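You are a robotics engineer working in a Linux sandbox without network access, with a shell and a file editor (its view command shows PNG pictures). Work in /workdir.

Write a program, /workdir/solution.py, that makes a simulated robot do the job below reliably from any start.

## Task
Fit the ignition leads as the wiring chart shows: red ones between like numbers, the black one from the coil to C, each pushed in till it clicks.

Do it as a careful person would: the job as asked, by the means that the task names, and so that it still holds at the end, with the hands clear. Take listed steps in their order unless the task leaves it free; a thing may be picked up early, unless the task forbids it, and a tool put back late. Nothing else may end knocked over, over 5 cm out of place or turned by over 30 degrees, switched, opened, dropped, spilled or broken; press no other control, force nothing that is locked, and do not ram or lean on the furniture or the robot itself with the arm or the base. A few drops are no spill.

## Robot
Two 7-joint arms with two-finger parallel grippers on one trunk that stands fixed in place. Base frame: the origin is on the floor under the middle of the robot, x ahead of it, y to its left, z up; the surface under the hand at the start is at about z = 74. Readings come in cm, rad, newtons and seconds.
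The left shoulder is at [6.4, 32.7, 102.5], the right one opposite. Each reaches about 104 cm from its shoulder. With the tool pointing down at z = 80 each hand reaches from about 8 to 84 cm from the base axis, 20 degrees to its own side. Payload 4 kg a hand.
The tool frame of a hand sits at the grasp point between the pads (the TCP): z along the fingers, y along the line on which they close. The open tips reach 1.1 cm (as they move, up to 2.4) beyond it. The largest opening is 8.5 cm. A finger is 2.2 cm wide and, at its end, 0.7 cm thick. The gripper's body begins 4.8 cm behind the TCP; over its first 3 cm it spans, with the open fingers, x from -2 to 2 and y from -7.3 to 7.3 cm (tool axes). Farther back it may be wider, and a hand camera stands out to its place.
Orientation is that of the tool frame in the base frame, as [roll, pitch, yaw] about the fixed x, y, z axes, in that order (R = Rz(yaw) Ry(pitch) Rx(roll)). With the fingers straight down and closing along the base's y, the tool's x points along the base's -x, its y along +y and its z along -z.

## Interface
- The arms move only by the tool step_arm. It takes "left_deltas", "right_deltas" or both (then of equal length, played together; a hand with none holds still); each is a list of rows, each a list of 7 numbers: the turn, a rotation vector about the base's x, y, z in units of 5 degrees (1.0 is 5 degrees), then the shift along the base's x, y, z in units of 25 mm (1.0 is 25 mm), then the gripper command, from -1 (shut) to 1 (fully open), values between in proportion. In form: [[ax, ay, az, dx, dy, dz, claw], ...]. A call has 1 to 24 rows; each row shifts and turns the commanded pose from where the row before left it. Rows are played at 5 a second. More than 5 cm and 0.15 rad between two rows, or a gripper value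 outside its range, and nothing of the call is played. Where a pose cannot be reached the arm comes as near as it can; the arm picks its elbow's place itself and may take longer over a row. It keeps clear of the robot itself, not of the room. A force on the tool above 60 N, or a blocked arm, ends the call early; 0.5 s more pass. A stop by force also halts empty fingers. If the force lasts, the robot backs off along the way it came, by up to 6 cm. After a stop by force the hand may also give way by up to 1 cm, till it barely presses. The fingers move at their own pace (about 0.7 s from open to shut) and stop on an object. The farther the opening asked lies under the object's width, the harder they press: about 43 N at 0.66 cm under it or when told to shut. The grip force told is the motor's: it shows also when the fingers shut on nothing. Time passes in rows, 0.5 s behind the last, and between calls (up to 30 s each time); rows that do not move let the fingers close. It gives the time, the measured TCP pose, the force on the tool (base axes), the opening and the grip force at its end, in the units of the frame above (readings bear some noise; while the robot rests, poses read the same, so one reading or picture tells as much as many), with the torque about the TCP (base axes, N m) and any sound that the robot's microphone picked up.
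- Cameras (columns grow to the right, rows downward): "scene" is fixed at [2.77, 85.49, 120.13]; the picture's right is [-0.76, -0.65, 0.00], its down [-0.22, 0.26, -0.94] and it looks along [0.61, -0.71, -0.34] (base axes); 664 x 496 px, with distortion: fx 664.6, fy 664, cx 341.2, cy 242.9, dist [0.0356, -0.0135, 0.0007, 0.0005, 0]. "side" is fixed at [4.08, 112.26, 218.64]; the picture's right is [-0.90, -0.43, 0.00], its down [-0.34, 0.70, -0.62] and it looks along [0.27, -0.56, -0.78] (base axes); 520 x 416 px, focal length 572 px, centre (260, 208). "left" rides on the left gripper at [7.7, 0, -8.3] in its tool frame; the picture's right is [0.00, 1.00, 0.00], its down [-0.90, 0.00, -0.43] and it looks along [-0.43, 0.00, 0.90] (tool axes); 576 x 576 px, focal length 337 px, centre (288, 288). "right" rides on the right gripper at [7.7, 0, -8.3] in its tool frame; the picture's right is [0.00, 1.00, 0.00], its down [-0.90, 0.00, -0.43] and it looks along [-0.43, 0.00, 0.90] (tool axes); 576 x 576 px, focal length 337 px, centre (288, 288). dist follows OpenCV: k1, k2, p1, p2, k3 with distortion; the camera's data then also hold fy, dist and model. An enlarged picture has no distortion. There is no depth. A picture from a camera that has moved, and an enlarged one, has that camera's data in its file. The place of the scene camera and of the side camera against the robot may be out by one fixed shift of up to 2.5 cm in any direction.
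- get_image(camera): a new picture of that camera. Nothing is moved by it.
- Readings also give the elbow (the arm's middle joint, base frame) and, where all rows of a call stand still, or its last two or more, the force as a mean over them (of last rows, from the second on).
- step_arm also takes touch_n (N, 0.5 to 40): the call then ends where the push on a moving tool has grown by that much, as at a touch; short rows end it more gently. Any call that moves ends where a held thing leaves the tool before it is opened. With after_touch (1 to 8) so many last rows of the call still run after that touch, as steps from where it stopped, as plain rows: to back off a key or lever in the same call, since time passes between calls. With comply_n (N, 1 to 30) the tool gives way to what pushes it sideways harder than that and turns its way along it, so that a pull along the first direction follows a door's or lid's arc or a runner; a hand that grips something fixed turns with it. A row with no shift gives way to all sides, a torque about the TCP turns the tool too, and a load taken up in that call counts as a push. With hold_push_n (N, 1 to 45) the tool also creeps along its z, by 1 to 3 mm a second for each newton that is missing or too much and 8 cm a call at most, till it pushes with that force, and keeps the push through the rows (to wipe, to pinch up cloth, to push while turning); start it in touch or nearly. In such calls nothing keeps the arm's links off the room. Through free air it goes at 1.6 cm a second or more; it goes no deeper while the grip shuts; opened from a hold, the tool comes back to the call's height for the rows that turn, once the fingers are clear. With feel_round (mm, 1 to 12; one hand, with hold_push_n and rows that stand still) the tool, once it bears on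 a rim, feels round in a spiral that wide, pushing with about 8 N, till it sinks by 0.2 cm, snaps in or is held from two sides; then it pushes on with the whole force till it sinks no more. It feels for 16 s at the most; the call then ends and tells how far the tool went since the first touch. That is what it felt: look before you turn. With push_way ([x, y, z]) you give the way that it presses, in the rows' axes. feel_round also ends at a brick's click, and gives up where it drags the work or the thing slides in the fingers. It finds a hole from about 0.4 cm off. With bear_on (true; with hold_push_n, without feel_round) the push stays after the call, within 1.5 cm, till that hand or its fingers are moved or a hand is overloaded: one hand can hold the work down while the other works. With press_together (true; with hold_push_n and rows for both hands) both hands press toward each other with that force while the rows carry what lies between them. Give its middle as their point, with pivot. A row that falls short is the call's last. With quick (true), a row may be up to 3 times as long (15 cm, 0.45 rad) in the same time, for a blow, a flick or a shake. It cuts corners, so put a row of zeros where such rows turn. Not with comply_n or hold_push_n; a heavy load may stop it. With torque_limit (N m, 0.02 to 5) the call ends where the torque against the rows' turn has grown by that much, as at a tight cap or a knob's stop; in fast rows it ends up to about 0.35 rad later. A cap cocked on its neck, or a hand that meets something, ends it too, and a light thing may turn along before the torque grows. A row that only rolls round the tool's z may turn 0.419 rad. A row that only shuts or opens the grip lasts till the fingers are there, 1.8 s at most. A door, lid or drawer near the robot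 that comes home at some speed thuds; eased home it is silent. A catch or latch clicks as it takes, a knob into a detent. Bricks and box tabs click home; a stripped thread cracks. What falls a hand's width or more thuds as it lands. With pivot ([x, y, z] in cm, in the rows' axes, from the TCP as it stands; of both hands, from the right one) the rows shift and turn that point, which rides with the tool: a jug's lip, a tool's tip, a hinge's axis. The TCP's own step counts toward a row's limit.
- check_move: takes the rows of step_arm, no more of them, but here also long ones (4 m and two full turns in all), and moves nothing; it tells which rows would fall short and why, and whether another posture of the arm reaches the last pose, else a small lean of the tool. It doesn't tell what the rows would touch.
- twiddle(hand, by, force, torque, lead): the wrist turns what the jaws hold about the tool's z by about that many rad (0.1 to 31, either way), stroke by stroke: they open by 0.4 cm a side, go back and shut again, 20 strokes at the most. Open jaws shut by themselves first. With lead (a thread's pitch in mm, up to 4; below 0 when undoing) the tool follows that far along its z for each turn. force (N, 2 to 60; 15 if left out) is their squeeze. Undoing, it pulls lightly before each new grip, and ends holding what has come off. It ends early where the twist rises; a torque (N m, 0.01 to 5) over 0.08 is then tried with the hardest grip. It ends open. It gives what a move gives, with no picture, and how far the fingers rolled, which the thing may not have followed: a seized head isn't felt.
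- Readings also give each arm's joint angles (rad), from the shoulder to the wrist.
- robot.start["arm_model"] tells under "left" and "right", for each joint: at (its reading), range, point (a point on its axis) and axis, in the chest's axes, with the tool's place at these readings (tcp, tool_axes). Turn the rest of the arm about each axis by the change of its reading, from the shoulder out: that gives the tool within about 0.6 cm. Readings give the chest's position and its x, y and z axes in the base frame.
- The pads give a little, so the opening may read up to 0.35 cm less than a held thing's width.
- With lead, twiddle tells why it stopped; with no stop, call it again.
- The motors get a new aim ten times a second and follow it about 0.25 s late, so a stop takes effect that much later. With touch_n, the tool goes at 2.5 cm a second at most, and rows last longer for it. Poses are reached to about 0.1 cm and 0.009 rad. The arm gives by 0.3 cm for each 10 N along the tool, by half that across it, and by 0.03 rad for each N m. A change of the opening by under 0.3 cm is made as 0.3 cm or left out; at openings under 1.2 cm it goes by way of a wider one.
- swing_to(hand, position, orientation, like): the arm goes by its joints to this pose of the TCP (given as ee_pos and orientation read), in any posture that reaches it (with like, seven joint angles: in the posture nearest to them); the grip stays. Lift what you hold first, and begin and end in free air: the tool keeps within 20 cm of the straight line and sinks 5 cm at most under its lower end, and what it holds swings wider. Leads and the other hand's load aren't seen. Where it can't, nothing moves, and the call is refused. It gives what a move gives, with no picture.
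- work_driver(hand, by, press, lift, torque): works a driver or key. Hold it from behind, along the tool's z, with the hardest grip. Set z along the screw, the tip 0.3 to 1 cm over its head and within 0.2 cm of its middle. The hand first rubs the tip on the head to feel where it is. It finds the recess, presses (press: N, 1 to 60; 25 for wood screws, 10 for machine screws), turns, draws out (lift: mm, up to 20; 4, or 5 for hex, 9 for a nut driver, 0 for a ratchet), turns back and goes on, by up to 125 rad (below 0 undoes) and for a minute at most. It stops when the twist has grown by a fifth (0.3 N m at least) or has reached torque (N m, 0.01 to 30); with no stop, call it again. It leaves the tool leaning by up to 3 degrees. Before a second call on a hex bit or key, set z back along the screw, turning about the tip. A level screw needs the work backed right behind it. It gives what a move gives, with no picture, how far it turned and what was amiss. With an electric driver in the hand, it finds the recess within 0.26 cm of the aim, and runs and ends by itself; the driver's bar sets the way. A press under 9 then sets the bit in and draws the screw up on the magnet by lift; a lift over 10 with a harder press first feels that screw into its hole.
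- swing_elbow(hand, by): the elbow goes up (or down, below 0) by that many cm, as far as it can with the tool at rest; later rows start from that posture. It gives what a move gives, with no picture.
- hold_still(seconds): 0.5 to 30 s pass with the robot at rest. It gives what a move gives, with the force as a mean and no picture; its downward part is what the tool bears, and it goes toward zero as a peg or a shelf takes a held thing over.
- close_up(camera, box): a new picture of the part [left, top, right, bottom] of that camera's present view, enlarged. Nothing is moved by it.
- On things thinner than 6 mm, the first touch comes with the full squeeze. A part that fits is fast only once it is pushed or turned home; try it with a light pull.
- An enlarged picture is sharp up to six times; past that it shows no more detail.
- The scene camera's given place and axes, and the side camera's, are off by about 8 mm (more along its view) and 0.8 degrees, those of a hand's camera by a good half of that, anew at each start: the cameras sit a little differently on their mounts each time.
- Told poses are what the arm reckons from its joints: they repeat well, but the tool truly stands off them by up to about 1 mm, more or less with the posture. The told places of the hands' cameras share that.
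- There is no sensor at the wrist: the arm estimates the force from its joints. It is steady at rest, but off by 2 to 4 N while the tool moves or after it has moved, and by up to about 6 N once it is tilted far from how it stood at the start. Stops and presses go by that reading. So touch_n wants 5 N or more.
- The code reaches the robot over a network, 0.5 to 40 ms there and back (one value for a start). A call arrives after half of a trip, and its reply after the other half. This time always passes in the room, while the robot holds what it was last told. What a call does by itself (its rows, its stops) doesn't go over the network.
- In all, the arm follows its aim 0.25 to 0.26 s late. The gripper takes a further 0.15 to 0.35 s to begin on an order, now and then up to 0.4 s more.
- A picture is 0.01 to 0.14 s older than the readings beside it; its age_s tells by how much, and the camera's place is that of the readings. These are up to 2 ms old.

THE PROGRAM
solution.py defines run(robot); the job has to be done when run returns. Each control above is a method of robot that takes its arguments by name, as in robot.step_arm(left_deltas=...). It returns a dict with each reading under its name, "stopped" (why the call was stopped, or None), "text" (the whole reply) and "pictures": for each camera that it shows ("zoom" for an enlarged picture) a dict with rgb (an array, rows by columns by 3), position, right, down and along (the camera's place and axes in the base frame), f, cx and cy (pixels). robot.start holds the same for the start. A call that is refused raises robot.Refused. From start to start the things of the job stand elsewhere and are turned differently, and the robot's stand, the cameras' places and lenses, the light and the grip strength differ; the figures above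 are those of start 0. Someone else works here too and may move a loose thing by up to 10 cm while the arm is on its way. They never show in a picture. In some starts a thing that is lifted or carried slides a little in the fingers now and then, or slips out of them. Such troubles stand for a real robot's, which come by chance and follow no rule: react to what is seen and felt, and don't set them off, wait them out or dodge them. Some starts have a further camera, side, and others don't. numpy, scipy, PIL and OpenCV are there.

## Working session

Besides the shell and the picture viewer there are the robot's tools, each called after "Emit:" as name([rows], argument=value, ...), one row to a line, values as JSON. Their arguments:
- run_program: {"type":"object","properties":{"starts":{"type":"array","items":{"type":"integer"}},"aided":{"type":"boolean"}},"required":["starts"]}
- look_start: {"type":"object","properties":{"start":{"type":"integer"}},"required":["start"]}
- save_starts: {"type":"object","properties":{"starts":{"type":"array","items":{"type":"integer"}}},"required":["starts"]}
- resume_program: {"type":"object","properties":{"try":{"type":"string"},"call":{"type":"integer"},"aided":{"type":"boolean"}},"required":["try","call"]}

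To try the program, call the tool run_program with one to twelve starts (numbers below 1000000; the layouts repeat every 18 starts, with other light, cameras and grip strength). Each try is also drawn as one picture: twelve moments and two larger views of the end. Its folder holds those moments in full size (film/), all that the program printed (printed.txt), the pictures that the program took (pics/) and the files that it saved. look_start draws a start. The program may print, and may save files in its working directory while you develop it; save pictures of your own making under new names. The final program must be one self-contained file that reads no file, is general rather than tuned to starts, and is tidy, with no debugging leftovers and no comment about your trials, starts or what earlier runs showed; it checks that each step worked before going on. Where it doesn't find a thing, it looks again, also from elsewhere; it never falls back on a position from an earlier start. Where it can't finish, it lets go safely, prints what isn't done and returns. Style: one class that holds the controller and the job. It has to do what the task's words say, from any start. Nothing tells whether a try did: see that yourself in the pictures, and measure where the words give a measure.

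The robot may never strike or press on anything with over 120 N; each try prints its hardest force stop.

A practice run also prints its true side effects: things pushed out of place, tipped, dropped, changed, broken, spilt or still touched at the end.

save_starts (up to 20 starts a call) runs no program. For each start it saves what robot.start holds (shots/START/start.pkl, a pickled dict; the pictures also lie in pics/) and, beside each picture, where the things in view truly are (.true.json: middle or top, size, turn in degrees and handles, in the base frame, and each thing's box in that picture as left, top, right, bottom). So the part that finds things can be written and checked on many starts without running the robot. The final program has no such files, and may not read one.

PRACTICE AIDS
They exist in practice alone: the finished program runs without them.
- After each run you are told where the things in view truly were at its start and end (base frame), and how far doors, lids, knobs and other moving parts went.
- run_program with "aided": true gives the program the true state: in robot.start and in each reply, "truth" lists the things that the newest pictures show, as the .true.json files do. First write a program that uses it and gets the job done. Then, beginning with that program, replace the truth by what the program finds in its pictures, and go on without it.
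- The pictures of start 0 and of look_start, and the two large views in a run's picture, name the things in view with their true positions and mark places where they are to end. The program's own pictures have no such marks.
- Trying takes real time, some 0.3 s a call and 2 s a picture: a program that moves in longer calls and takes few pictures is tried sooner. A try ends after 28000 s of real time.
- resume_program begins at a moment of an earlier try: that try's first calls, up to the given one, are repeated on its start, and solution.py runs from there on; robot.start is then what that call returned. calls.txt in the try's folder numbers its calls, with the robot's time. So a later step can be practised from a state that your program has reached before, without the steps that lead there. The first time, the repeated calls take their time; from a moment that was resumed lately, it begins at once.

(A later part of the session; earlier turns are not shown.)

Emit:
run_program(starts=[400,401,402,403,404,405,406,407,408,409,410,411])

```text
start 400: the program ran to its end; ended at 472 s after 475 calls; force stops 0; side effects: none; picture: runs/042_start400/film.png
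truly, at the start (base frame, cm): coil lead middle [33.8, 37.6, 74.4]; short black lead boot middle [42.6, 43.8, 74.8], turned -86.0 degrees; short black lead boot middle [43.3, 32.6, 74.8], turned -86.0 degrees; plug lead middle [26.4, 6.9, 74.5]; short red lead boot middle [34.7, 16.6, 74.8], turned -63.0 degrees; long red lead boot middle [38.0, 8.7, 74.9], turned -51.0 degrees; plug lead middle [37.2, 7.5, 74.4]; short red lead boot middle [49.9, 9.4, 74.8], turned -107.0 degrees; long red lead boot middle [46.4, -1.3, 74.8], turned -105.0 degrees; plug lead middle [37.4, -13.2, 74.4]; short red lead boot middle [49.0, -7.6, 74.8], turned -89.0 degrees; long red lead boot middle [48.8, -18.8, 74.8], turned -89.0 degrees; plug lead middle [41.0, -28.2, 74.4]; short red lead boot middle [53.9, -27.2, 74.8], turned -110.0 degrees; long red lead boot middle [49.6, -37.5, 74.8], turned -110.0 degrees
truly, at the end (base frame, cm): coil lead middle [44.4, 27.2, 78.1]; short black lead boot middle [53.6, 32.5, 79.0], turned -90.0 degrees; short black lead boot middle [53.6, 21.8, 79.0], turned -91.0 degrees; plug lead middle [42.4, 10.4, 77.3]; short red lead boot middle [53.6, 18.8, 79.0], turned -90.0 degrees; long red lead boot middle [53.2, 1.5, 79.0], turned -91.0 degrees; plug lead middle [42.3, 2.7, 76.8]; short red lead boot middle [53.6, 9.8, 79.0], turned -90.0 degrees; long red lead boot middle [53.2, -4.5, 79.0], turned -90.0 degrees; plug lead middle [43.7, 2.8, 77.9]; short red lead boot middle [53.6, 15.7, 79.0], turned -88.0 degrees; long red lead boot middle [53.2, -10.5, 79.0], turned -91.0 degrees; plug lead middle [44.5, -1.8, 78.4]; short red lead boot middle [53.6, 12.8, 79.0], turned -89.0 degrees; long red lead boot middle [53.2, -16.5, 79.0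], turned -91.0 degrees; wiring chart middle [84.3, 5.7, 87.3], turned -85.0 degrees

start 401: the program ran to its end; ended at 506 s after 503 calls; force stops 0; side effects: none; picture: runs/042_start401/film.png
truly, at the start (base frame, cm): coil lead middle [27.1, 25.6, 74.4]; short black lead boot middle [34.7, 33.4, 74.8], turned -76.0 degrees; short black lead boot middle [37.5, 22.5, 74.8], turned -75.0 degrees; plug lead middle [32.0, 4.3, 74.4]; short red lead boot middle [38.8, 15.1, 74.8], turned -56.0 degrees; long red lead boot middle [43.6, 7.2, 74.8], turned -47.0 degrees; plug lead middle [36.2, 5.4, 74.6]; short red lead boot middle [47.7, 10.8, 74.8], turned -89.0 degrees; long red lead boot middle [47.9, 0.5, 74.9], turned -86.0 degrees; plug lead middle [35.2, -11.7, 74.4]; short red lead boot middle [46.7, -5.9, 74.8], turned -88.0 degrees; long red lead boot middle [46.7, -17.1, 74.8], turned -88.0 degrees; plug lead middle [40.8, -37.3, 74.4]; short red lead boot middle [50.0, -28.2, 74.8], turned -70.0 degrees; long red lead boot middle [53.4, -38.8, 74.8], turned -70.0 degrees
truly, at the end (base frame, cm): coil lead middle [44.4, 27.2, 78.1]; short black lead boot middle [53.6, 32.5, 79.0], turned -90.0 degrees; short black lead boot middle [53.6, 21.8, 79.0], turned -91.0 degrees; plug lead middle [42.4, 10.4, 77.1]; short red lead boot middle [53.6, 18.8, 79.0], turned -90.0 degrees; long red lead boot middle [53.1, 1.5, 79.0], turned -90.0 degrees; plug lead middle [43.7, 2.9, 77.7]; short red lead boot middle [53.6, 15.8, 79.0], turned -89.0 degrees; long red lead boot middle [53.2, -10.4, 79.0], turned -91.0 degrees; plug lead middle [42.2, 2.9, 77.4]; short red lead boot middle [53.6, 9.8, 79.0], turned -89.0 degrees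; long red lead boot middle [53.2, -4.5, 79.0], turned -90.0 degrees; plug lead middle [44.6, -1.7, 78.5]; short red lead boot middle [53.6, 12.8, 79.0], turned -89.0 degrees; long red lead boot middle [53.2, -16.4, 79.0], turned -91.0 degrees; wiring chart middle [84.2, 2.3, 87.3], turned -96.0 degrees

start 402: the program ran to its end; ended at 462 s after 470 calls; force stops 0; side effects: none; picture: runs/042_start402/film.png
truly, at the start (base frame, cm): coil lead middle [46.1, 27.7, 74.4]; short black lead boot middle [56.9, 26.7, 74.8], turned -126.0 degrees; short black lead boot middle [50.3, 17.7, 74.8], turned -126.0 degrees; plug lead middle [40.2, 7.7, 74.4]; short red lead boot middle [52.6, 11.0, 74.8], turned -100.0 degrees; long red lead boot middle [50.3, 0.0, 74.8], turned -100.0 degrees; plug lead middle [48.1, -9.3, 74.4]; short red lead boot middle [60.0, -4.4, 74.8], turned -93.0 degrees; long red lead boot middle [59.1, -15.6, 74.8], turned -92.0 degrees; plug lead middle [41.7, -12.8, 74.6]; short red lead boot middle [54.3, -12.0, 74.8], turned -109.0 degrees; long red lead boot middle [50.9, -21.1, 74.8], turned -106.0 degrees; plug lead middle [42.1, -27.0, 74.4]; short red lead boot middle [54.6, -29.9, 74.8], turned -127.0 degrees; long red lead boot middle [47.5, -38.5, 74.8], turned -127.0 degrees
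truly, at the end (base frame, cm): coil lead middle [54.3, 22.3, 78.1]; short black lead boot middle [63.6, 27.5, 79.0], turned -91.0 degrees; short black lead boot middle [63.5, 16.8, 79.0], turned -90.0 degrees; plug lead middle [52.4, 5.2, 77.2]; short red lead boot middle [63.6, 13.8, 79.0], turned -90.0 degrees; long red lead boot middle [63.1, -3.5, 79.0], turned -90.0 degrees; plug lead middle [54.5, -3.2, 77.0]; short red lead boot middle [63.6, 10.8, 79.0], turned -87.0 degrees; long red lead boot middle [63.1, -15.4, 79.0], turned -91.0 degrees; plug lead middle [54.6, -6.4, 77.5]; short red lead boot middle [63.6, 7.8, 78.9], turned -90.0 degrees; long red lead boot middle [63.2, -21.4, 79.0], turned -91.0 degrees; plug lead middle [52.1, -2.2, 77.8]; short red lead boot middle [63.6, 4.8, 79.0], turned -90.0 degrees; long red lead boot middle [63.2, -9.5, 79.0], turned -90.0 degrees; wiring chart middle [94.4, -2.5, 87.3], turned -89.0 degrees

start 403: the program ran to its end; ended at 460 s after 468 calls; force stops 0; side effects: none; picture: runs/042_start403/film.png
truly, at the start (base frame, cm): coil lead middle [47.8, 26.2, 74.4]; short black lead boot middle [56.0, 33.2, 74.8], turned -81.0 degrees; short black lead boot middle [57.8, 22.1, 74.8], turned -81.0 degrees; plug lead middle [40.1, 8.8, 74.4]; short red lead boot middle [51.1, 15.5, 74.8], turned -83.0 degrees; long red lead boot middle [52.0, 4.4, 74.8], turned -83.0 degrees; plug lead middle [48.5, 6.0, 74.6]; short red lead boot middle [60.6, 10.4, 74.8], turned -94.0 degrees; long red lead boot middle [59.4, -0.6, 74.8], turned -94.0 degrees; plug lead middle [40.3, -14.6, 74.6]; short red lead boot middle [50.0, -6.5, 74.8], turned -75.0 degrees; long red lead boot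 middle [52.8, -16.8, 74.8], turned -73.0 degrees; plug lead middle [47.3, -18.2, 74.4]; short red lead boot middle [58.8, -12.5, 74.8], turned -88.0 degrees; long red lead boot middle [58.8, -23.7, 74.8], turned -88.0 degrees
truly, at the end (base frame, cm): coil lead middle [54.3, 27.1, 78.1]; short black lead boot middle [63.5, 32.5, 79.0], turned -90.0 degrees; short black lead boot middle [63.6, 21.8, 79.0], turned -91.0 degrees; plug lead middle [52.6, 10.4, 76.7]; short red lead boot middle [63.6, 18.8, 79.0], turned -91.0 degrees; long red lead boot middle [63.2, 1.5, 79.0], turned -90.0 degrees; plug lead middle [52.2, 2.7, 76.8]; short red lead boot middle [63.5, 9.8, 78.9], turned -91.0 degrees; long red lead boot middle [63.2, -4.5, 79.0], turned -91.0 degrees; plug lead middle [54.6, -1.1, 78.1]; short red lead boot middle [63.6, 12.8, 79.0], turned -88.0 degrees; long red lead boot middle [63.2, -16.4, 79.0], turned -91.0 degrees; plug lead middle [54.1, 1.8, 78.1]; short red lead boot middle [63.6, 15.8, 79.0], turned -89.0 degrees; long red lead boot middle [63.1, -10.5, 79.0], turned -90.0 degrees; wiring chart middle [92.5, -0.6, 87.3], turned -92.0 degrees

start 404: the program ran to its end; ended at 525 s after 490 calls; force stops 0; side effects: none; picture: runs/042_start404/film.png
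truly, at the start (base frame, cm): coil lead middle [45.4, 46.1, 74.4]; short black lead boot middle [56.2, 46.9, 74.8], turned -117.0 degrees; short black lead boot middle [51.2, 36.9, 74.8], turned -117.0 degrees; plug lead middle [34.9, 29.7, 74.4]; short red lead boot middle [47.7, 30.2, 74.8], turned -112.0 degrees; long red lead boot middle [43.1, 20.0, 74.8], turned -112.0 degrees; plug lead middle [40.8, 15.4, 74.7]; short red lead boot middle [52.0, 20.4, 74.8], turned -87.0 degrees; long red lead boot middle [52.1, 9.2, 74.8], turned -87.0 degrees; plug lead middle [43.0, -6.4, 74.4]; short red lead boot middle [54.7, -0.9, 74.8], turned -89.0 degrees; long red lead boot middle [54.3, -12.1, 74.8], turned -89.0 degrees; plug lead middle [45.0, -26.4, 74.4]; short red lead boot middle [54.5, -17.7, 74.8], turned -72.0 degrees; long red lead boot middle [57.6, -28.5, 74.8], turned -72.0 degrees
truly, at the end (base frame, cm): coil lead middle [49.4, 32.1, 78.2]; short black lead boot middle [58.6, 37.5, 79.0], turned -90.0 degrees; short black lead boot middle [58.6, 26.8, 79.0], turned -90.0 degrees; plug lead middle [47.4, 15.2, 77.4]; short red lead boot middle [58.6, 23.8, 79.0], turned -90.0 degrees; long red lead boot middle [58.2, 6.5, 79.0], turned -90.0 degrees; plug lead middle [47.4, 8.7, 77.2]; short red lead boot middle [58.6, 14.8, 79.0], turned -89.0 degrees; long red lead boot middle [58.1, 0.5, 79.0], turned -90.0 degrees; plug lead middle [49.5, 3.3, 77.8]; short red lead boot middle [58.6, 17.8, 79.0], turned -88.0 degrees; long red lead boot middle [58.2, -11.4, 79.0], turned -91.0 degrees; plug lead middle [48.6, 8.0, 78.4]; short red lead boot middle [58.6, 20.8, 79.0], turned -89.0 degrees; long red lead boot middle [58.1, -5.4, 79.0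], turned -91.0 degrees; wiring chart middle [90.0, 4.2, 87.3], turned -89.0 degrees

start 405: the program ran to its end; ended at 553 s after 544 calls; force stops 0; side effects: none; picture: runs/042_start405/film.png
truly, at the start (base frame, cm): coil lead middle [38.5, 24.9, 74.4]; short black lead boot middle [46.3, 32.3, 74.8], turned -78.0 degrees; short black lead boot middle [48.7, 21.4, 74.8], turned -77.0 degrees; plug lead middle [37.2, 11.0, 74.4]; short red lead boot middle [49.9, 12.8, 74.8], turned -107.0 degrees; long red lead boot middle [46.3, 2.2, 74.8], turned -107.0 degrees; plug lead middle [32.8, -11.0, 74.4]; short red lead boot middle [44.1, -4.7, 74.8], turned -85.0 degrees; long red lead boot middle [44.5, -15.9, 74.8], turned -85.0 degrees; plug lead middle [37.2, -26.7, 74.4]; short red lead boot middle [48.9, -22.5, 74.8], turned -97.0 degrees; long red lead boot middle [48.5, -33.6, 74.8], turned -97.0 degrees; plug lead middle [33.3, -31.7, 74.6]; short red lead boot middle [45.7, -29.7, 74.8], turned -104.0 degrees; long red lead boot middle [43.4, -38.5, 74.8], turned -97.0 degrees; wiring chart middle [84.7, -3.3, 87.3], turned -87.0 degrees
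truly, at the end (base frame, cm): coil lead middle [44.4, 12.2, 78.1]; short black lead boot middle [53.6, 17.5, 79.0], turned -90.0 degrees; short black lead boot middle [53.6, 6.8, 79.0], turned -90.0 degrees; plug lead middle [44.5, -16.9, 78.4]; short red lead boot middle [53.6, -2.3, 79.0], turned -87.0 degrees; long red lead boot middle [53.2, -31.4, 79.0], turned -91.0 degrees; plug lead middle [42.5, -4.6, 76.9]; short red lead boot middle [53.6, 3.8, 79.0], turned -90.0 degrees; long red lead boot middle [53.2, -13.5, 79.0], turned -90.0 degrees; plug lead middle [42.2, -12.3, 77.2]; short red lead boot middle [53.6, -5.2, 79.0], turned -90.0 degrees; long red lead boot middle [53.2, -19.5, 79.0], turned -91.0 degrees; plug lead middle [43.7, -12.3, 77.6]; short red lead boot middle [53.6, 0.8, 79.0], turned -89.0 degrees; long red lead boot middle [53.2, -25.4, 79.0], turned -91.0 degrees; wiring chart middle [84.7, -3.3, 87.3], turned -87.0 degrees

start 406: the program ran to its end; ended at 493 s after 474 calls; force stops 0; side effects: none; picture: runs/042_start406/film.png
truly, at the start (base frame, cm): coil lead middle [43.1, 44.2, 74.4]; short black lead boot middle [53.9, 44.1, 74.8], turned -122.0 degrees; short black lead boot middle [47.9, 34.6, 74.8], turned -122.0 degrees; plug lead middle [35.4, 19.2, 74.4]; short red lead boot middle [47.8, 22.7, 74.8], turned -99.0 degrees; long red lead boot middle [45.6, 11.7, 74.8], turned -99.0 degrees; plug lead middle [33.5, -3.1, 74.5]; short red lead boot middle [42.8, 6.3, 74.8], turned -69.0 degrees; long red lead boot middle [46.0, -5.9, 75.0], turned -73.0 degrees; plug lead middle [34.1, -5.5, 74.7]; short red lead boot middle [45.6, -10.8, 74.8], turned -141.0 degrees; long red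 lead boot middle [37.3, -17.9, 74.9], turned -138.0 degrees; plug lead middle [30.1, -35.6, 74.4]; short red lead boot middle [39.6, -27.0, 74.8], turned -72.0 degrees; long red lead boot middle [42.6, -37.8, 74.8], turned -72.0 degrees
truly, at the end (base frame, cm): coil lead middle [44.4, 22.1, 78.1]; short black lead boot middle [53.6, 27.5, 79.0], turned -90.0 degrees; short black lead boot middle [53.6, 16.8, 79.0], turned -90.0 degrees; plug lead middle [42.4, 5.3, 77.5]; short red lead boot middle [53.6, 13.8, 79.0], turned -90.0 degrees; long red lead boot middle [53.1, -3.5, 79.0], turned -90.0 degrees; plug lead middle [44.6, -6.7, 77.6]; short red lead boot middle [53.6, 7.8, 79.0], turned -89.0 degrees; long red lead boot middle [53.2, -21.5, 79.0], turned -91.0 degrees; plug lead middle [42.1, -2.1, 77.4]; short red lead boot middle [53.6, 4.8, 79.0], turned -90.0 degrees; long red lead boot middle [53.1, -9.5, 79.0], turned -90.0 degrees; plug lead middle [43.7, -2.2, 78.3]; short red lead boot middle [53.6, 10.8, 79.0], turned -88.0 degrees; long red lead boot middle [53.2, -15.5, 79.0], turned -90.0 degrees; wiring chart middle [82.5, -8.1, 87.3], turned -90.0 degrees

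start 407: the program ran to its end; ended at 494 s after 491 calls; force stops 0; side effects: none; picture: runs/042_start407/film.png
truly, at the start (base frame, cm): coil lead middle [36.3, 26.9, 74.4]; short black lead boot middle [47.1, 26.0, 74.8], turned -126.0 degrees; short black lead boot middle [40.6, 16.9, 74.8], turned -126.0 degrees; plug lead middle [25.5, 8.0, 74.4]; short red lead boot middle [38.2, 10.7, 74.8], turned -102.0 degrees; long red lead boot middle [35.2, -0.2, 74.8], turned -101.0 degrees; plug lead middle [37.9, 0.4, 74.4]; short red lead boot middle [49.9, 5.2, 74.8], turned -93.0 degrees; long red lead boot middle [48.9, -6.0, 74.8], turned -93.0 degrees; plug lead middle [34.8, -17.5, 74.4]; short red lead boot middle [46.0, -11.1, 74.8], turned -85.0 degrees; long red lead boot middle [46.5, -22.3, 74.8], turned -85.0 degrees; plug lead middle [33.9, -25.1, 74.6]; short red lead boot middle [45.1, -19.3, 74.8], turned -87.0 degrees; long red lead boot middle [45.6, -29.3, 74.8], turned -83.0 degrees; wiring chart middle [83.3, -7.5, 87.3], turned -90.0 degrees
truly, at the end (base frame, cm): coil lead middle [44.4, 22.3, 78.1]; short black lead boot middle [53.6, 27.5, 79.0], turned -90.0 degrees; short black lead boot middle [53.6, 16.9, 79.0], turned -91.0 degrees; plug lead middle [43.8, -2.2, 77.5]; short red lead boot middle [53.6, 10.8, 79.0], turned -89.0 degrees; long red lead boot middle [53.2, -15.4, 79.0], turned -91.0 degrees; plug lead middle [42.3, -2.3, 76.5]; short red lead boot middle [53.6, 4.8, 78.9], turned -90.0 degrees; long red lead boot middle [53.1, -9.5, 79.0], turned -90.0 degrees; plug lead middle [44.5, -6.7, 78.3]; short red lead boot middle [53.6, 7.8, 79.0], turned -88.0 degrees; long red lead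 boot middle [53.2, -21.5, 79.0], turned -90.0 degrees; plug lead middle [42.4, 5.4, 77.6]; short red lead boot middle [53.6, 13.8, 79.0], turned -89.0 degrees; long red lead boot middle [53.2, -3.5, 79.0], turned -90.0 degrees; wiring chart middle [83.3, -7.5, 87.3], turned -90.0 degrees

start 408: the program ran to its end; ended at 709 s after 693 calls; force stops 0; side effects: none; picture: runs/042_start408/film.png
truly, at the start (base frame, cm): coil lead middle [33.8, 35.6, 74.4]; short black lead boot middle [44.5, 34.6, 74.8], turned -127.0 degrees; short black lead boot middle [37.9, 25.6, 74.8], turned -126.0 degrees; plug lead middle [24.0, 9.5, 74.4]; short red lead boot middle [34.9, 16.3, 74.8], turned -83.0 degrees; long red lead boot middle [35.9, 5.2, 74.8], turned -83.0 degrees; plug lead middle [26.9, -7.0, 74.4]; short red lead boot middle [38.0, -0.5, 74.8], turned -84.0 degrees; long red lead boot middle [38.7, -11.6, 74.8], turned -84.0 degrees; plug lead middle [29.1, -13.2, 74.6]; short red lead boot middle [40.0, -6.7, 74.8], turned -85.0 degrees; long red lead boot middle [41.2, -17.9, 74.8], turned -86.0 degrees; plug lead middle [41.7, -36.9, 74.4]; short red lead boot middle [54.6, -35.9, 74.8], turned -110.0 degrees; long red lead boot middle [50.3, -46.2, 74.8], turned -110.0 degrees
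truly, at the end (base frame, cm): coil lead middle [39.4, 17.1, 78.1]; short black lead boot middle [48.6, 22.5, 79.0], turned -90.0 degrees; short black lead boot middle [48.6, 11.8, 79.0], turned -90.0 degrees; plug lead middle [37.4, 0.4, 77.7]; short red lead boot middle [48.6, 8.8, 79.0], turned -90.0 degrees; long red lead boot middle [48.2, -8.5, 79.0], turned -90.0 degrees; plug lead middle [38.9, -7.3, 77.2]; short red lead boot middle [48.6, 5.8, 79.0], turned -89.0 degrees; long red lead boot middle [48.2, -20.5, 79.0], turned -91.0 degrees; plug lead middle [39.5, -11.7, 77.8]; short red lead boot middle [48.6, 2.8, 79.0], turned -88.0 degrees; long red lead boot middle [48.2, -26.4, 79.0], turned -91.0 degrees; plug lead middle [37.1, -7.1, 78.1]; short red lead boot middle [48.6, -0.2, 79.0], turned -89.0 degrees; long red lead boot middle [48.2, -14.5, 79.0], turned -90.0 degrees; wiring chart middle [80.5, -7.3, 87.3], turned -92.0 degrees

start 409: the program ran to its end; ended at 515 s after 499 calls; force stops 0; side effects: none; picture: runs/042_start409/film.png
truly, at the start (base frame, cm): coil lead middle [26.8, 43.5, 74.4]; short black lead boot middle [37.6, 44.8, 74.8], turned -114.0 degrees; short black lead boot middle [33.0, 34.6, 74.8], turned -114.0 degrees; plug lead middle [27.6, 17.4, 74.4]; short red lead boot middle [40.5, 17.1, 74.8], turned -116.0 degrees; long red lead boot middle [35.2, 7.2, 74.8], turned -116.0 degrees; plug lead middle [33.0, -5.4, 74.4]; short red lead boot middle [45.1, -1.6, 74.8], turned -98.0 degrees; long red lead boot middle [43.5, -12.7, 74.8], turned -97.0 degrees; plug lead middle [26.2, -5.8, 74.6]; short red lead boot middle [38.9, -6.3, 74.8], turned -117.0 degrees; long red lead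 boot middle [33.7, -16.2, 74.8], turned -117.0 degrees; plug lead middle [26.6, -21.7, 74.4]; short red lead boot middle [39.5, -21.5, 74.8], turned -113.0 degrees; long red lead boot middle [34.6, -31.6, 74.8], turned -113.0 degrees
truly, at the end (base frame, cm): coil lead middle [39.4, 27.2, 78.1]; short black lead boot middle [48.6, 32.5, 79.0], turned -91.0 degrees; short black lead boot middle [48.6, 21.8, 79.0], turned -91.0 degrees; plug lead middle [37.4, 10.4, 77.3]; short red lead boot middle [48.6, 18.8, 79.0], turned -89.0 degrees; long red lead boot middle [48.2, 1.5, 79.0], turned -90.0 degrees; plug lead middle [39.6, 2.7, 76.8]; short red lead boot middle [48.6, 15.8, 79.0], turned -89.0 degrees; long red lead boot middle [48.2, -10.5, 79.0], turned -90.0 degrees; plug lead middle [39.8, -1.6, 76.7]; short red lead boot middle [48.6, 12.8, 79.0], turned -90.0 degrees; long red lead boot middle [48.2, -16.4, 79.0], turned -92.0 degrees; plug lead middle [37.1, 2.8, 77.6]; short red lead boot middle [48.6, 9.8, 79.0], turned -90.0 degrees; long red lead boot middle [48.2, -4.5, 79.0], turned -90.0 degrees; wiring chart middle [80.4, 4.3, 87.3], turned -90.0 degrees

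start 410: the program ran to its end; ended at 507 s after 488 calls; force stops 0; side effects: none; picture: runs/042_start410/film.png
truly, at the start (base frame, cm): coil lead middle [38.5, 33.0, 74.4]; short black lead boot middle [48.3, 37.4, 74.8], turned -97.0 degrees; short black lead boot middle [47.0, 26.3, 74.8], turned -97.0 degrees; plug lead middle [29.8, 7.4, 74.5]; short red lead boot middle [42.9, 6.8, 74.8], turned -116.0 degrees; long red lead boot middle [37.1, -2.8, 74.8], turned -115.0 degrees; plug lead middle [35.9, -6.1, 74.4]; short red lead boot middle [47.1, 0.3, 74.8], turned -85.0 degrees; long red lead boot middle [47.7, -10.9, 74.8], turned -85.0 degrees; plug lead middle [30.7, -24.3, 74.4]; short red lead boot middle [38.6, -14.1, 74.8], turned -62.0 degrees; long red lead boot middle [43.4, -24.3, 74.8], turned -62.0 degrees; plug lead middle [45.4, -36.2, 74.4]; short red lead boot middle [58.1, -38.2, 74.8], turned -124.0 degrees; long red lead boot middle [51.6, -47.3, 74.8], turned -124.0 degrees
truly, at the end (base frame, cm): coil lead middle [44.4, 17.2, 78.1]; short black lead boot middle [53.6, 22.5, 79.0], turned -90.0 degrees; short black lead boot middle [53.6, 11.8, 79.0], turned -91.0 degrees; plug lead middle [42.4, 0.2, 77.0]; short red lead boot middle [53.5, 8.8, 79.0], turned -91.0 degrees; long red lead boot middle [53.2, -8.4, 79.0], turned -91.0 degrees; plug lead middle [43.9, -7.3, 77.3]; short red lead boot middle [53.6, 5.8, 79.0], turned -89.0 degrees; long red lead boot middle [53.2, -20.4, 79.0], turned -91.0 degrees; plug lead middle [42.2, -7.1, 77.4]; short red lead boot middle [53.6, -0.2, 79.0], turned -90.0 degrees; long red lead boot middle [53.2, -14.5, 79.0], turned -90.0 degrees; plug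 lead middle [44.4, -11.8, 78.4]; short red lead boot middle [53.5, 2.7, 79.0], turned -87.0 degrees; long red lead boot middle [53.2, -26.4, 79.0], turned -91.0 degrees; wiring chart middle [84.4, -5.9, 87.3], turned -94.0 degrees

start 411: the program ran to its end; ended at 550 s after 524 calls; force stops 0; side effects: none; picture: runs/042_start411/film.png
truly, at the start (base frame, cm): coil lead middle [49.6, 14.6, 74.4]; short black lead boot middle [58.3, 21.1, 74.8], turned -84.0 degrees; short black lead boot middle [59.4, 9.9, 74.8], turned -84.0 degrees; plug lead middle [39.4, -1.3, 74.6]; short red lead boot middle [51.3, 3.3, 74.8], turned -93.0 degrees; long red lead boot middle [50.5, -7.4, 74.9], turned -91.0 degrees; plug lead middle [44.9, -7.3, 74.4]; short red lead boot middle [56.7, -2.3, 74.8], turned -92.0 degrees; long red lead boot middle [56.0, -13.5, 74.8], turned -92.0 degrees; plug lead middle [41.4, -19.2, 74.4]; short red lead boot middle [54.3, -20.4, 74.8], turned -119.0 degrees; long red lead boot middle [48.3, -29.8, 74.8], turned -120.0 degrees; plug lead middle [37.2, -43.0, 74.4]; short red lead boot middle [48.3, -36.4, 74.8], turned -84.0 degrees; long red lead boot middle [49.0, -47.6, 74.8], turned -84.0 degrees
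truly, at the end (base frame, cm): coil lead middle [54.4, 12.3, 78.1]; short black lead boot middle [63.6, 17.5, 79.0], turned -91.0 degrees; short black lead boot middle [63.6, 6.9, 79.0], turned -92.0 degrees; plug lead middle [52.1, -12.2, 77.8]; short red lead boot middle [63.6, -5.2, 79.0], turned -89.0 degrees; long red lead boot middle [63.2, -19.5, 79.0], turned -90.0 degrees; plug lead middle [52.6, -4.5, 76.8]; short red lead boot middle [63.6, 3.8, 79.0], turned -90.0 degrees; long red lead boot middle [63.2, -13.5, 79.0], turned -90.0 degrees; plug lead middle [54.5, -16.8, 77.8]; short red lead boot middle [63.6, -2.3, 79.0], turned -87.0 degrees; long red lead boot middle [63.1, -31.4, 79.0], turned -91.0 degrees; plug lead middle [53.7, -12.1, 78.5]; short red lead boot middle [63.6, 0.8, 79.0], turned -89.0 degrees; long red lead boot middle [63.2, -25.5, 79.0], turned -90.0 degrees; wiring chart middle [93.4, -13.5, 87.3], turned -91.0 degrees
```

```bash
cd /workdir && cp core.py core_042.py; cat lg.sh; sh lg.sh 042 14 170
```

```text
# anomalies of a run: sh lg.sh 012 [maxlines] [width]
for d in /workdir/runs/$1*; do echo "== $(basename $d) $(tail -1 $d/log.txt)"; grep -E 'FAILED|BAD|MISSED|LAY|TOW|DRAW|SLIDE|!|survey [1-9]|Error|line [0-9]|under (0\.[3-9]|[1-9])' $d/log.txt | sed 's/  */ /g; s/; the c[a-z ]*//; s/stopped in row [0-9]* //; s/the force on the tool changed by as much as was asked/touch/; s/ 74.85//g' | cut -c1-${3:-140} | (head -${2:-14}); done
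== 042_start400 [475 t472] END seated 10 proven 10
 [360 t360] LAY right [ 53.27 -26.96 76.69] S[ 48.42 -20.22] y-23 p0
== 042_start401 [503 t506] END seated 10 proven 10
 [118 t128] DRAW 1.2 True
 [118 t128] LAY left [42.34 5.98 76.78] L[49.5 6.71] y-0 p0
 [387 t393] LAY right [ 49.43 -28.51 76.7 ] S[ 47.48 -21.29] y23 p0
== 042_start402 [470 t462] END seated 10 proven 10
 [77 t88] SLIDE 4 True crowd 1.0
 [81 t90] DRAW 2.2 True
 [273 t274] DRAW 2.7 True
 [350 t350] LAY right [ 53.91 -29.39 76.64] S[ 48.39 -20.23] y-23 p0
== 042_start403 [468 t460] END seated 10 proven 10
 [272 t262] LAY right [ 58.07 -12.39 76.68] S[59.44 -8.14] y23 p0
== 042_start404 [489 t525] END seated 10 proven 10
 ! 351 378.2 ['(left hand): the held thing left the tool'] [('left', [53.54, -11.33, 83.58], [2.1, 0.8, -0.8], 0.0)]
 [361 t382] TOW S[ 56.16 -13.49] y15 p0 0
== 042_start405 [544 t553] END seated 10 proven 10
 [36 t51] LAY left [45.83 2.3 76.67] L[45.55 6.81] y-0 p0
 [138 t148] LAY right [ 44.99 -29.33 76.73] S[ 41.43 -25.17] y-0 p0
 [164 t172] LAY right [ 48.2 -22.35 76.71] S[ 49.45 -19.2] y-0 p0
 ! 270 278.3 ['(right hand): the held thing left the tool'] [('right', [47.89, -33.57, 82.15], [-0.4, 0.2, -1.0], 0.0)]
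== 042_start406 [474 t493] END seated 10 proven 10
[26 t39] plan d9 h38 S[ 46.13 -11.35] y-53 p0 L[ 37.92 -18.86] y-53 p0 crowd [0. 0.] under 1.1
 [39 t57] SLIDE 4 True crowd 0.6
 [41 t58] LAY right [45.52 -6.03 76.76] L[ 49.39 -15.22] y23 p0
 [26 t39] ! UNHOOK
[57 t73] plan d9 h38 S[42.33 4.55] y53 p0 L[ 49.9 -15.5] y23 p0 crowd [0. 0.] under 1.0
 ! 155 173.8 ['(left hand): touch'] [('left', [49.96, -13.39, 78.55], [-3.0, -0.1, -0.1], 2.67)]
 [159 t179] SLIDE 5 True crowd 0.0
== 042_start407 [491 t494] END seated 10 proven 10
 [115 t122] LAY right [ 45.36 -11.19 76.68] S[ 39.47 -14.22] y-0 p0
 ! 292 292.9 ['(left hand): touch'] [('left', [43.36, -19.83, 77.92], [-0.5, -1.1, 2.8], 2.68)]
 [296 t299] SLIDE 5 True crowd 1.0
 [381 t383] SLIDE 4 True crowd 1.0
 [385 t386] DRAW 4.1 True
 [418 t420] push MISSED hole [-0.04 -8.99 -0.04] maxF 23 end [ 1.14 0.02 -0.02] [-0.3 -4.7 -0.3] 0.0:0 0.2:-0 0.4:3 0.5:5 0.8:3 0.9:7 1.0:10 1.0:13 1.1:16 1.1:19 1.1:23 1
 [425 t431] seat BAD d9 [-0.19 -0.06 -0. ] [0.91, 0.97, 0.31, 0.96, 1.0, 0.37, 0.48, 0.35, 0.27, 0.31, 0.24, 0.34] true None
== 042_start408 [693 t709] END seated 10 proven 10
[38 t40] survey 1 boots 12 leads 5 seated 0 J [-1.1 0.4 -1.7 1.6 -2.7 -1.6 -0.6] [-0.4 0.4 -1.3 1.4 -2.8 -1.6 -0.9]
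[121 t117] survey 1 boots 10 leads 4 seated 2 J [-1.1 0.4 -1.8 1.6 -2.7 -1.7 -0.7] [-0.4 0.4 -1.3 1.4 -2.8 -1.6 -0.9]
 [133 t132] SLIDE 4 True crowd 0.9
 [149 t151] SLIDE 4 True crowd 0.7
[218 t214] survey 1 boots 8 leads 3 seated 4 J [-1.1 0.5 -1.8 1.6 -2.7 -1.7 -0.7] [-0.4 0.4 -1.3 1.4 -2.8 -1.6 -0.9]
[307 t298] survey 1 boots 5 leads 2 seated 6 J [-1.1 0.5 -1.8 1.6 -2.7 -1.7 -0.7] [-0.4 0.4 -1.3 1.4 -2.8 -1.6 -0.9]
 ! 318 312.4 ['(left hand): the held thing left the tool'] [('left', [37.34, 25.97, 82.39], [-1.9, -1.4, 1.2], 0.0)]
[338 t321] survey 1 boots 5 leads 2 seated 6 J [-1. 0.5 -1.8 1.6 -2.6 -1.7 -0.8] [-0.4 0.4 -1.4 1.4 -2.8 -1.6 -1. ]
 ! 349 334.7 ['(left hand): the held thing left the tool'] [('left', [37.28, 25.83, 82.41], [-1.1, -1.6, 1.8], 0.0)]
[369 t342] survey 1 boots 4 leads 2 seated 6 J [-1. 0.6 -1.9 1.6 -2.6 -1.7 -0.8] [-0.4 0.4 -1.4 1.4 -2.7 -1.6 -1. ]
[417 t382] survey 1 boots 5 leads 2 seated 7 J [-0.9 0.7 -2. 1.6 -2.5 -1.9 -1. ] [-0.4 0.4 -1.4 1.4 -2.8 -1.6 -0.9]
[464 t422] survey 1 boots 4 leads 1 seated 8 J [-0.9 0.7 -2. 1.6 -2.5 -1.8 -1. ] [-0.4 0.4 -1.4 1.4 -2.8 -1.6 -0.9]
 [464 t422] TOW S[ 55.71 -36.06] y-22 p0 0
 [492 t459] TOW S[ 49.96 -32.71] y-15 p0 0
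== 042_start409 [499 t515] END seated 10 proven 10
 [113 t122] LAY right [ 42.83 -12.52 76.62] L[ 44.39 -13.24] y-46 p0
 [217 t223] DRAW 1.0 True
 [217 t223] LAY right [33.7 7.99 76.92] L[33.54 10.82] y23 p0
 [335 t352] DRAW 1.0 True
== 042_start410 [488 t507] END seated 10 proven 10
 [119 t129] SLIDE 4 True crowd 1.0
 [206 t217] SLIDE 4 True crowd 0.6
 [288 t295] DRAW 1.6 True
 [367 t381] LAY right [ 57.53 -37.83 76.63] S[ 43.47 -24.26] y-23 p0
== 042_start411 [524 t550] END seated 10 proven 10
 [114 t126] LAY right [ 53.76 -19.99 76.7 ] S[ 51.46 -18.2] y-23 p0
 [141 t153] LAY right [56.11 -2.19 76.68] S[54.51 -1.21] y-0 p0
 [255 t264] DRAW 1.1 True
 [403 t423] LAY right [ 47.61 -36.45 76.71] S[ 46.44 -22.18] y-0 p0
```

Emit:
run_program(starts=[412,413,414,415,416,417])

```text
start 412: the program ran to its end; ended at 522 s after 506 calls; force stops 0; side effects: none; picture: runs/043_start412/film.png
truly, at the start (base frame, cm): coil lead middle [47.3, 27.1, 74.4]; short black lead boot middle [58.0, 29.0, 74.8], turned -111.0 degrees; short black lead boot middle [54.0, 18.6, 74.8], turned -111.0 degrees; plug lead middle [40.4, 6.7, 74.4]; short red lead boot middle [51.6, 13.2, 74.8], turned -84.0 degrees; long red lead boot middle [52.2, 2.0, 74.8], turned -84.0 degrees; plug lead middle [47.0, -21.3, 74.4]; short red lead boot middle [58.0, -15.4, 74.8], turned -87.0 degrees; long red lead boot middle [59.1, -26.4, 74.8], turned -89.0 degrees; plug lead middle [48.4, -22.0, 74.6]; short red lead boot middle [61.7, -22.1, 74.8], turned -113.0 degrees; long red lead boot middle [55.8, -31.8, 74.9], turned -112.0 degrees; plug lead middle [42.2, -38.1, 74.4]; short red lead boot middle [55.1, -37.8, 74.8], turned -113.0 degrees; long red lead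 boot middle [50.2, -47.9, 74.8], turned -113.0 degrees
truly, at the end (base frame, cm): coil lead middle [54.4, 12.1, 78.0]; short black lead boot middle [63.6, 17.5, 79.0], turned -90.0 degrees; short black lead boot middle [63.6, 6.8, 79.0], turned -90.0 degrees; plug lead middle [52.3, -4.6, 77.6]; short red lead boot middle [63.6, 3.8, 79.0], turned -89.0 degrees; long red lead boot middle [63.1, -13.5, 79.0], turned -90.0 degrees; plug lead middle [53.8, -12.1, 77.5]; short red lead boot middle [63.6, 0.8, 79.0], turned -89.0 degrees; long red lead boot middle [63.2, -25.4, 79.0], turned -91.0 degrees; plug lead middle [52.3, -12.1, 77.0]; short red lead boot middle [63.6, -5.2, 79.0], turned -90.0 degrees; long red lead boot middle [63.2, -19.5, 79.0], turned -91.0 degrees; plug lead middle [54.5, -16.7, 78.3]; short red lead boot middle [63.6, -2.2, 79.0], turned -88.0 degrees; long red lead boot middle [63.2, -31.4, 79.0], turned -91.0 degrees; wiring chart middle [93.5, -9.6, 87.3], turned -87.0 degrees

start 413: the program ran to its end; ended at 533 s after 525 calls; force stops 0; side effects: none; picture: runs/043_start413/film.png
truly, at the start (base frame, cm): coil lead middle [45.6, 39.3, 74.4]; short black lead boot middle [56.4, 38.2, 74.8], turned -127.0 degrees; short black lead boot middle [49.6, 29.2, 74.8], turned -127.0 degrees; plug lead middle [31.2, 17.9, 74.7]; short red lead boot middle [41.5, 24.2, 74.8], turned -82.0 degrees; long red lead boot middle [42.8, 18.3, 74.9], turned -60.0 degrees; plug lead middle [34.3, 8.7, 74.4]; short red lead boot middle [47.1, 7.3, 74.8], turned -121.0 degrees; long red lead boot middle [41.0, -2.2, 74.8], turned -121.0 degrees; plug lead middle [32.5, -20.2, 74.4]; short red lead boot middle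 [39.7, -9.5, 74.8], turned -59.0 degrees; long red lead boot middle [45.2, -19.3, 74.8], turned -59.0 degrees; plug lead middle [46.3, -41.0, 74.4]; short red lead boot middle [55.1, -31.6, 74.8], turned -68.0 degrees; long red lead boot middle [58.9, -42.2, 74.8], turned -68.0 degrees
truly, at the end (base frame, cm): coil lead middle [44.4, 22.1, 78.2]; short black lead boot middle [53.6, 27.5, 79.0], turned -90.0 degrees; short black lead boot middle [53.6, 16.8, 79.0], turned -90.0 degrees; plug lead middle [42.4, 5.5, 77.3]; short red lead boot middle [53.6, 13.8, 79.0], turned -90.0 degrees; long red lead boot middle [53.2, -3.5, 79.0], turned -90.0 degrees; plug lead middle [43.8, -2.2, 77.3]; short red lead boot middle [53.6, 10.8, 79.0], turned -89.0 degrees; long red lead boot middle [53.1, -15.4, 79.0], turned -91.0 degrees; plug lead middle [42.2, -2.1, 77.4]; short red lead boot middle [53.6, 4.8, 79.0], turned -90.0 degrees; long red lead boot middle [53.2, -9.5, 79.0], turned -90.0 degrees; plug lead middle [44.5, -6.7, 78.4]; short red lead boot middle [53.6, 7.8, 79.0], turned -88.0 degrees; long red lead boot middle [53.1, -21.4, 79.0], turned -91.0 degrees; wiring chart middle [85.0, 7.3, 87.3], turned -87.0 degrees

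start 414: the program ran to its end; ended at 501 s after 497 calls; force stops 0; side effects: none; picture: runs/043_start414/film.png
truly, at the start (base frame, cm): coil lead middle [59.3, 51.1, 74.4]; short black lead boot middle [68.5, 56.6, 74.8], turned -90.0 degrees; short black lead boot middle [68.5, 45.4, 74.8], turned -90.0 degrees; plug lead middle [46.7, 24.2, 74.4]; short red lead boot middle [57.5, 31.2, 74.8], turned -82.0 degrees; long red lead boot middle [58.7, 20.0, 74.8], turned -82.0 degrees; plug lead middle [46.2, 9.6, 74.4]; short red lead boot middle [57.9, 15.0, 74.8], turned -90.0 degrees; long red lead boot middle [57.4, 3.8, 74.8], turned -90.0 degrees; plug lead middle [36.6, -0.3, 74.6]; short red lead boot middle [47.2, 7.5, 74.9], turned -75.0 degrees; long red lead boot middle [48.6, -4.2, 74.8], turned -79.0 degrees; plug lead middle [34.9, -19.0, 74.3]; short red lead boot middle [47.2, -15.3, 74.8], turned -98.0 degrees; long red lead boot middle [45.3, -26.3, 74.8], turned -98.0 degrees
truly, at the end (base frame, cm): coil lead middle [54.4, 32.0, 78.2]; short black lead boot middle [63.6, 37.5, 79.0], turned -89.0 degrees; short black lead boot middle [63.6, 26.8, 79.0], turned -90.0 degrees; plug lead middle [52.4, 15.2, 77.4]; short red lead boot middle [63.6, 23.8, 79.0], turned -90.0 degrees; long red lead boot middle [63.2, 6.5, 79.0], turned -90.0 degrees; plug lead middle [52.3, 7.8, 76.7]; short red lead boot middle [63.6, 14.8, 79.0], turned -90.0 degrees; long red lead boot middle [63.2, 0.5, 79.0], turned -90.0 degrees; plug lead middle [53.8, 8.2, 77.7]; short red lead boot middle [63.6, 20.7, 79.0], turned -88.0 degrees; long red lead boot middle [63.2, -5.5, 79.0], turned -91.0 degrees; plug lead middle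 [54.5, 3.2, 78.4]; short red lead boot middle [63.6, 17.8, 79.0], turned -89.0 degrees; long red lead boot middle [63.2, -11.5, 79.0], turned -91.0 degrees; wiring chart middle [93.2, 10.9, 87.3], turned -95.0 degrees

start 415: the program ran to its end; ended at 487 s after 475 calls; force stops 0; side effects: none; picture: runs/043_start415/film.png
truly, at the start (base frame, cm): coil lead middle [27.3, 27.0, 74.4]; short black lead boot middle [37.1, 31.5, 74.8], turned -97.0 degrees; short black lead boot middle [35.8, 20.4, 74.8], turned -97.0 degrees; plug lead middle [26.5, 20.9, 74.6]; short red lead boot middle [38.1, 26.4, 74.8], turned -89.0 degrees; long red lead boot middle [37.9, 15.7, 74.8], turned -88.0 degrees; plug lead middle [28.0, 8.3, 74.4]; short red lead boot middle [40.8, 9.7, 74.8], turned -108.0 degrees; long red lead boot middle [36.9, -0.8, 74.8], turned -108.0 degrees; plug lead middle [28.4, -8.9, 74.4]; short red lead boot middle [41.0, -6.7, 74.8], turned -105.0 degrees; long red lead boot middle [37.8, -17.4, 74.8], turned -104.0 degrees; plug lead middle [41.7, -33.1, 74.4]; short red lead boot middle [52.8, -26.6, 74.8], turned -84.0 degrees; long red lead boot middle [53.6, -37.7, 74.8], turned -84.0 degrees; wiring chart middle [79.6, -1.8, 87.3], turned -90.0 degrees
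truly, at the end (base frame, cm): coil lead middle [39.3, 27.3, 78.2]; short black lead boot middle [48.5, 32.5, 79.0], turned -91.0 degrees; short black lead boot middle [48.6, 21.8, 79.0], turned -90.0 degrees; plug lead middle [37.5, 11.5, 77.3]; short red lead boot middle [48.6, 18.8, 79.0], turned -90.0 degrees; long red lead boot middle [48.2, 1.6, 79.0], turned -91.0 degrees; plug lead middle [39.6, -1.3, 77.5]; short red lead boot middle [48.6, 12.8, 79.0], turned -88.0 degrees; long red lead boot middle [48.2, -16.4, 79.0], turned -92.0 degrees; plug lead middle [38.2, -0.3, 77.2]; short red lead boot middle [48.6, 9.8, 79.0], turned -87.0 degrees; long red lead boot middle [48.2, -4.5, 79.0], turned -90.0 degrees; plug lead middle [38.7, 2.9, 78.4]; short red lead boot middle [48.6, 15.8, 79.0], turned -89.0 degrees; long red lead boot middle [48.2, -10.5, 79.0], turned -91.0 degrees; wiring chart middle [79.6, -1.8, 87.3], turned -90.0 degrees

start 416: the program ran to its end; ended at 475 s after 472 calls; force stops 0; side effects: none; picture: runs/043_start416/film.png
truly, at the start (base frame, cm): coil lead middle [29.4, 31.7, 74.4]; short black lead boot middle [40.2, 31.9, 74.8], turned -120.0 degrees; short black lead boot middle [34.6, 22.2, 74.8], turned -120.0 degrees; plug lead middle [31.5, 0.5, 74.4]; short red lead boot middle [42.7, 6.9, 74.8], turned -85.0 degrees; long red lead boot middle [43.3, -4.3, 74.8], turned -85.0 degrees; plug lead middle [34.2, -2.6, 74.6]; short red lead boot middle [46.5, 1.5, 74.8], turned -95.0 degrees; long red lead boot middle [44.6, -9.6, 74.8], turned -95.0 degrees; plug lead middle [32.3, -15.9, 74.4]; short red lead boot middle [45.1, -17.8, 74.8], turned -123.0 degrees; long red lead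 boot middle [38.5, -27.0, 74.8], turned -123.0 degrees; plug lead middle [41.9, -42.9, 74.4]; short red lead boot middle [51.1, -33.8, 74.8], turned -70.0 degrees; long red lead boot middle [54.5, -44.4, 74.8], turned -70.0 degrees; wiring chart middle [81.7, -6.7, 87.3], turned -91.0 degrees
truly, at the end (base frame, cm): coil lead middle [44.4, 17.1, 78.1]; short black lead boot middle [53.6, 22.5, 79.0], turned -90.0 degrees; short black lead boot middle [53.6, 11.8, 79.0], turned -90.0 degrees; plug lead middle [42.5, 0.4, 77.1]; short red lead boot middle [53.6, 8.8, 79.0], turned -90.0 degrees; long red lead boot middle [53.2, -8.5, 79.0], turned -90.0 degrees; plug lead middle [42.2, -7.2, 77.2]; short red lead boot middle [53.6, -0.2, 79.0], turned -90.0 degrees; long red lead boot middle [53.2, -14.5, 79.0], turned -90.0 degrees; plug lead middle [43.7, -7.2, 78.0]; short red lead boot middle [53.6, 5.8, 79.0], turned -89.0 degrees; long red lead boot middle [53.1, -20.4, 79.0], turned -91.0 degrees; plug lead middle [44.5, -11.7, 78.6]; short red lead boot middle [53.6, 2.8, 79.0], turned -88.0 degrees; long red lead boot middle [53.2, -26.5, 79.0], turned -90.0 degrees; wiring chart middle [81.7, -6.7, 87.3], turned -91.0 degrees

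start 417: the program ran to its end; ended at 576 s after 571 calls; force stops 0; side effects: none; picture: runs/043_start417/film.png
truly, at the start (base frame, cm): coil lead middle [52.3, 34.7, 74.4]; short black lead boot middle [63.1, 35.2, 74.8], turned -118.0 degrees; short black lead boot middle [57.8, 25.3, 74.8], turned -118.0 degrees; plug lead middle [40.4, 13.2, 74.6]; short red lead boot middle [53.0, 16.7, 74.8], turned -99.0 degrees; long red lead boot middle [50.2, 4.7, 74.9], turned -102.0 degrees; plug lead middle [46.9, 5.4, 74.4]; short red lead boot middle [59.7, 7.3, 74.8], turned -106.0 degrees; long red lead boot middle [56.1, -3.4, 74.8], turned -106.0 degrees; plug lead middle [45.5, -19.3, 74.4]; short red lead boot middle [58.1, -16.6, 74.8], turned -103.0 degrees; long red lead boot middle [55.2, -27.4, 74.8], turned -103.0 degrees; plug lead middle [50.3, -41.8, 74.4]; short red lead boot middle [60.5, -33.9, 74.8], turned -77.0 degrees; long red lead boot middle [62.6, -45.0, 74.8], turned -77.0 degrees
truly, at the end (base frame, cm): coil lead middle [54.4, 17.1, 78.2]; short black lead boot middle [63.6, 22.5, 79.0], turned -90.0 degrees; short black lead boot middle [63.6, 11.8, 79.0], turned -91.0 degrees; plug lead middle [53.7, -7.3, 77.6]; short red lead boot middle [63.6, 5.8, 79.0], turned -89.0 degrees; long red lead boot middle [63.2, -20.4, 79.0], turned -91.0 degrees; plug lead middle [52.4, -7.0, 76.9]; short red lead boot middle [63.6, -0.2, 79.0], turned -89.0 degrees; long red lead boot middle [63.2, -14.5, 79.0], turned -90.0 degrees; plug lead middle [54.6, -11.8, 77.6]; short red lead boot middle [63.6, 2.8, 79.0], turned -88.0 degrees; long red lead boot middle [63.2, -26.4, 79.0], turned -91.0 degrees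; plug lead middle [52.4, 0.3, 77.6]; short red lead boot middle [63.6, 8.8, 79.0], turned -89.0 degrees; long red lead boot middle [63.2, -8.5, 79.0], turned -89.0 degrees; wiring chart middle [94.0, -2.7, 87.3], turned -86.0 degrees
```

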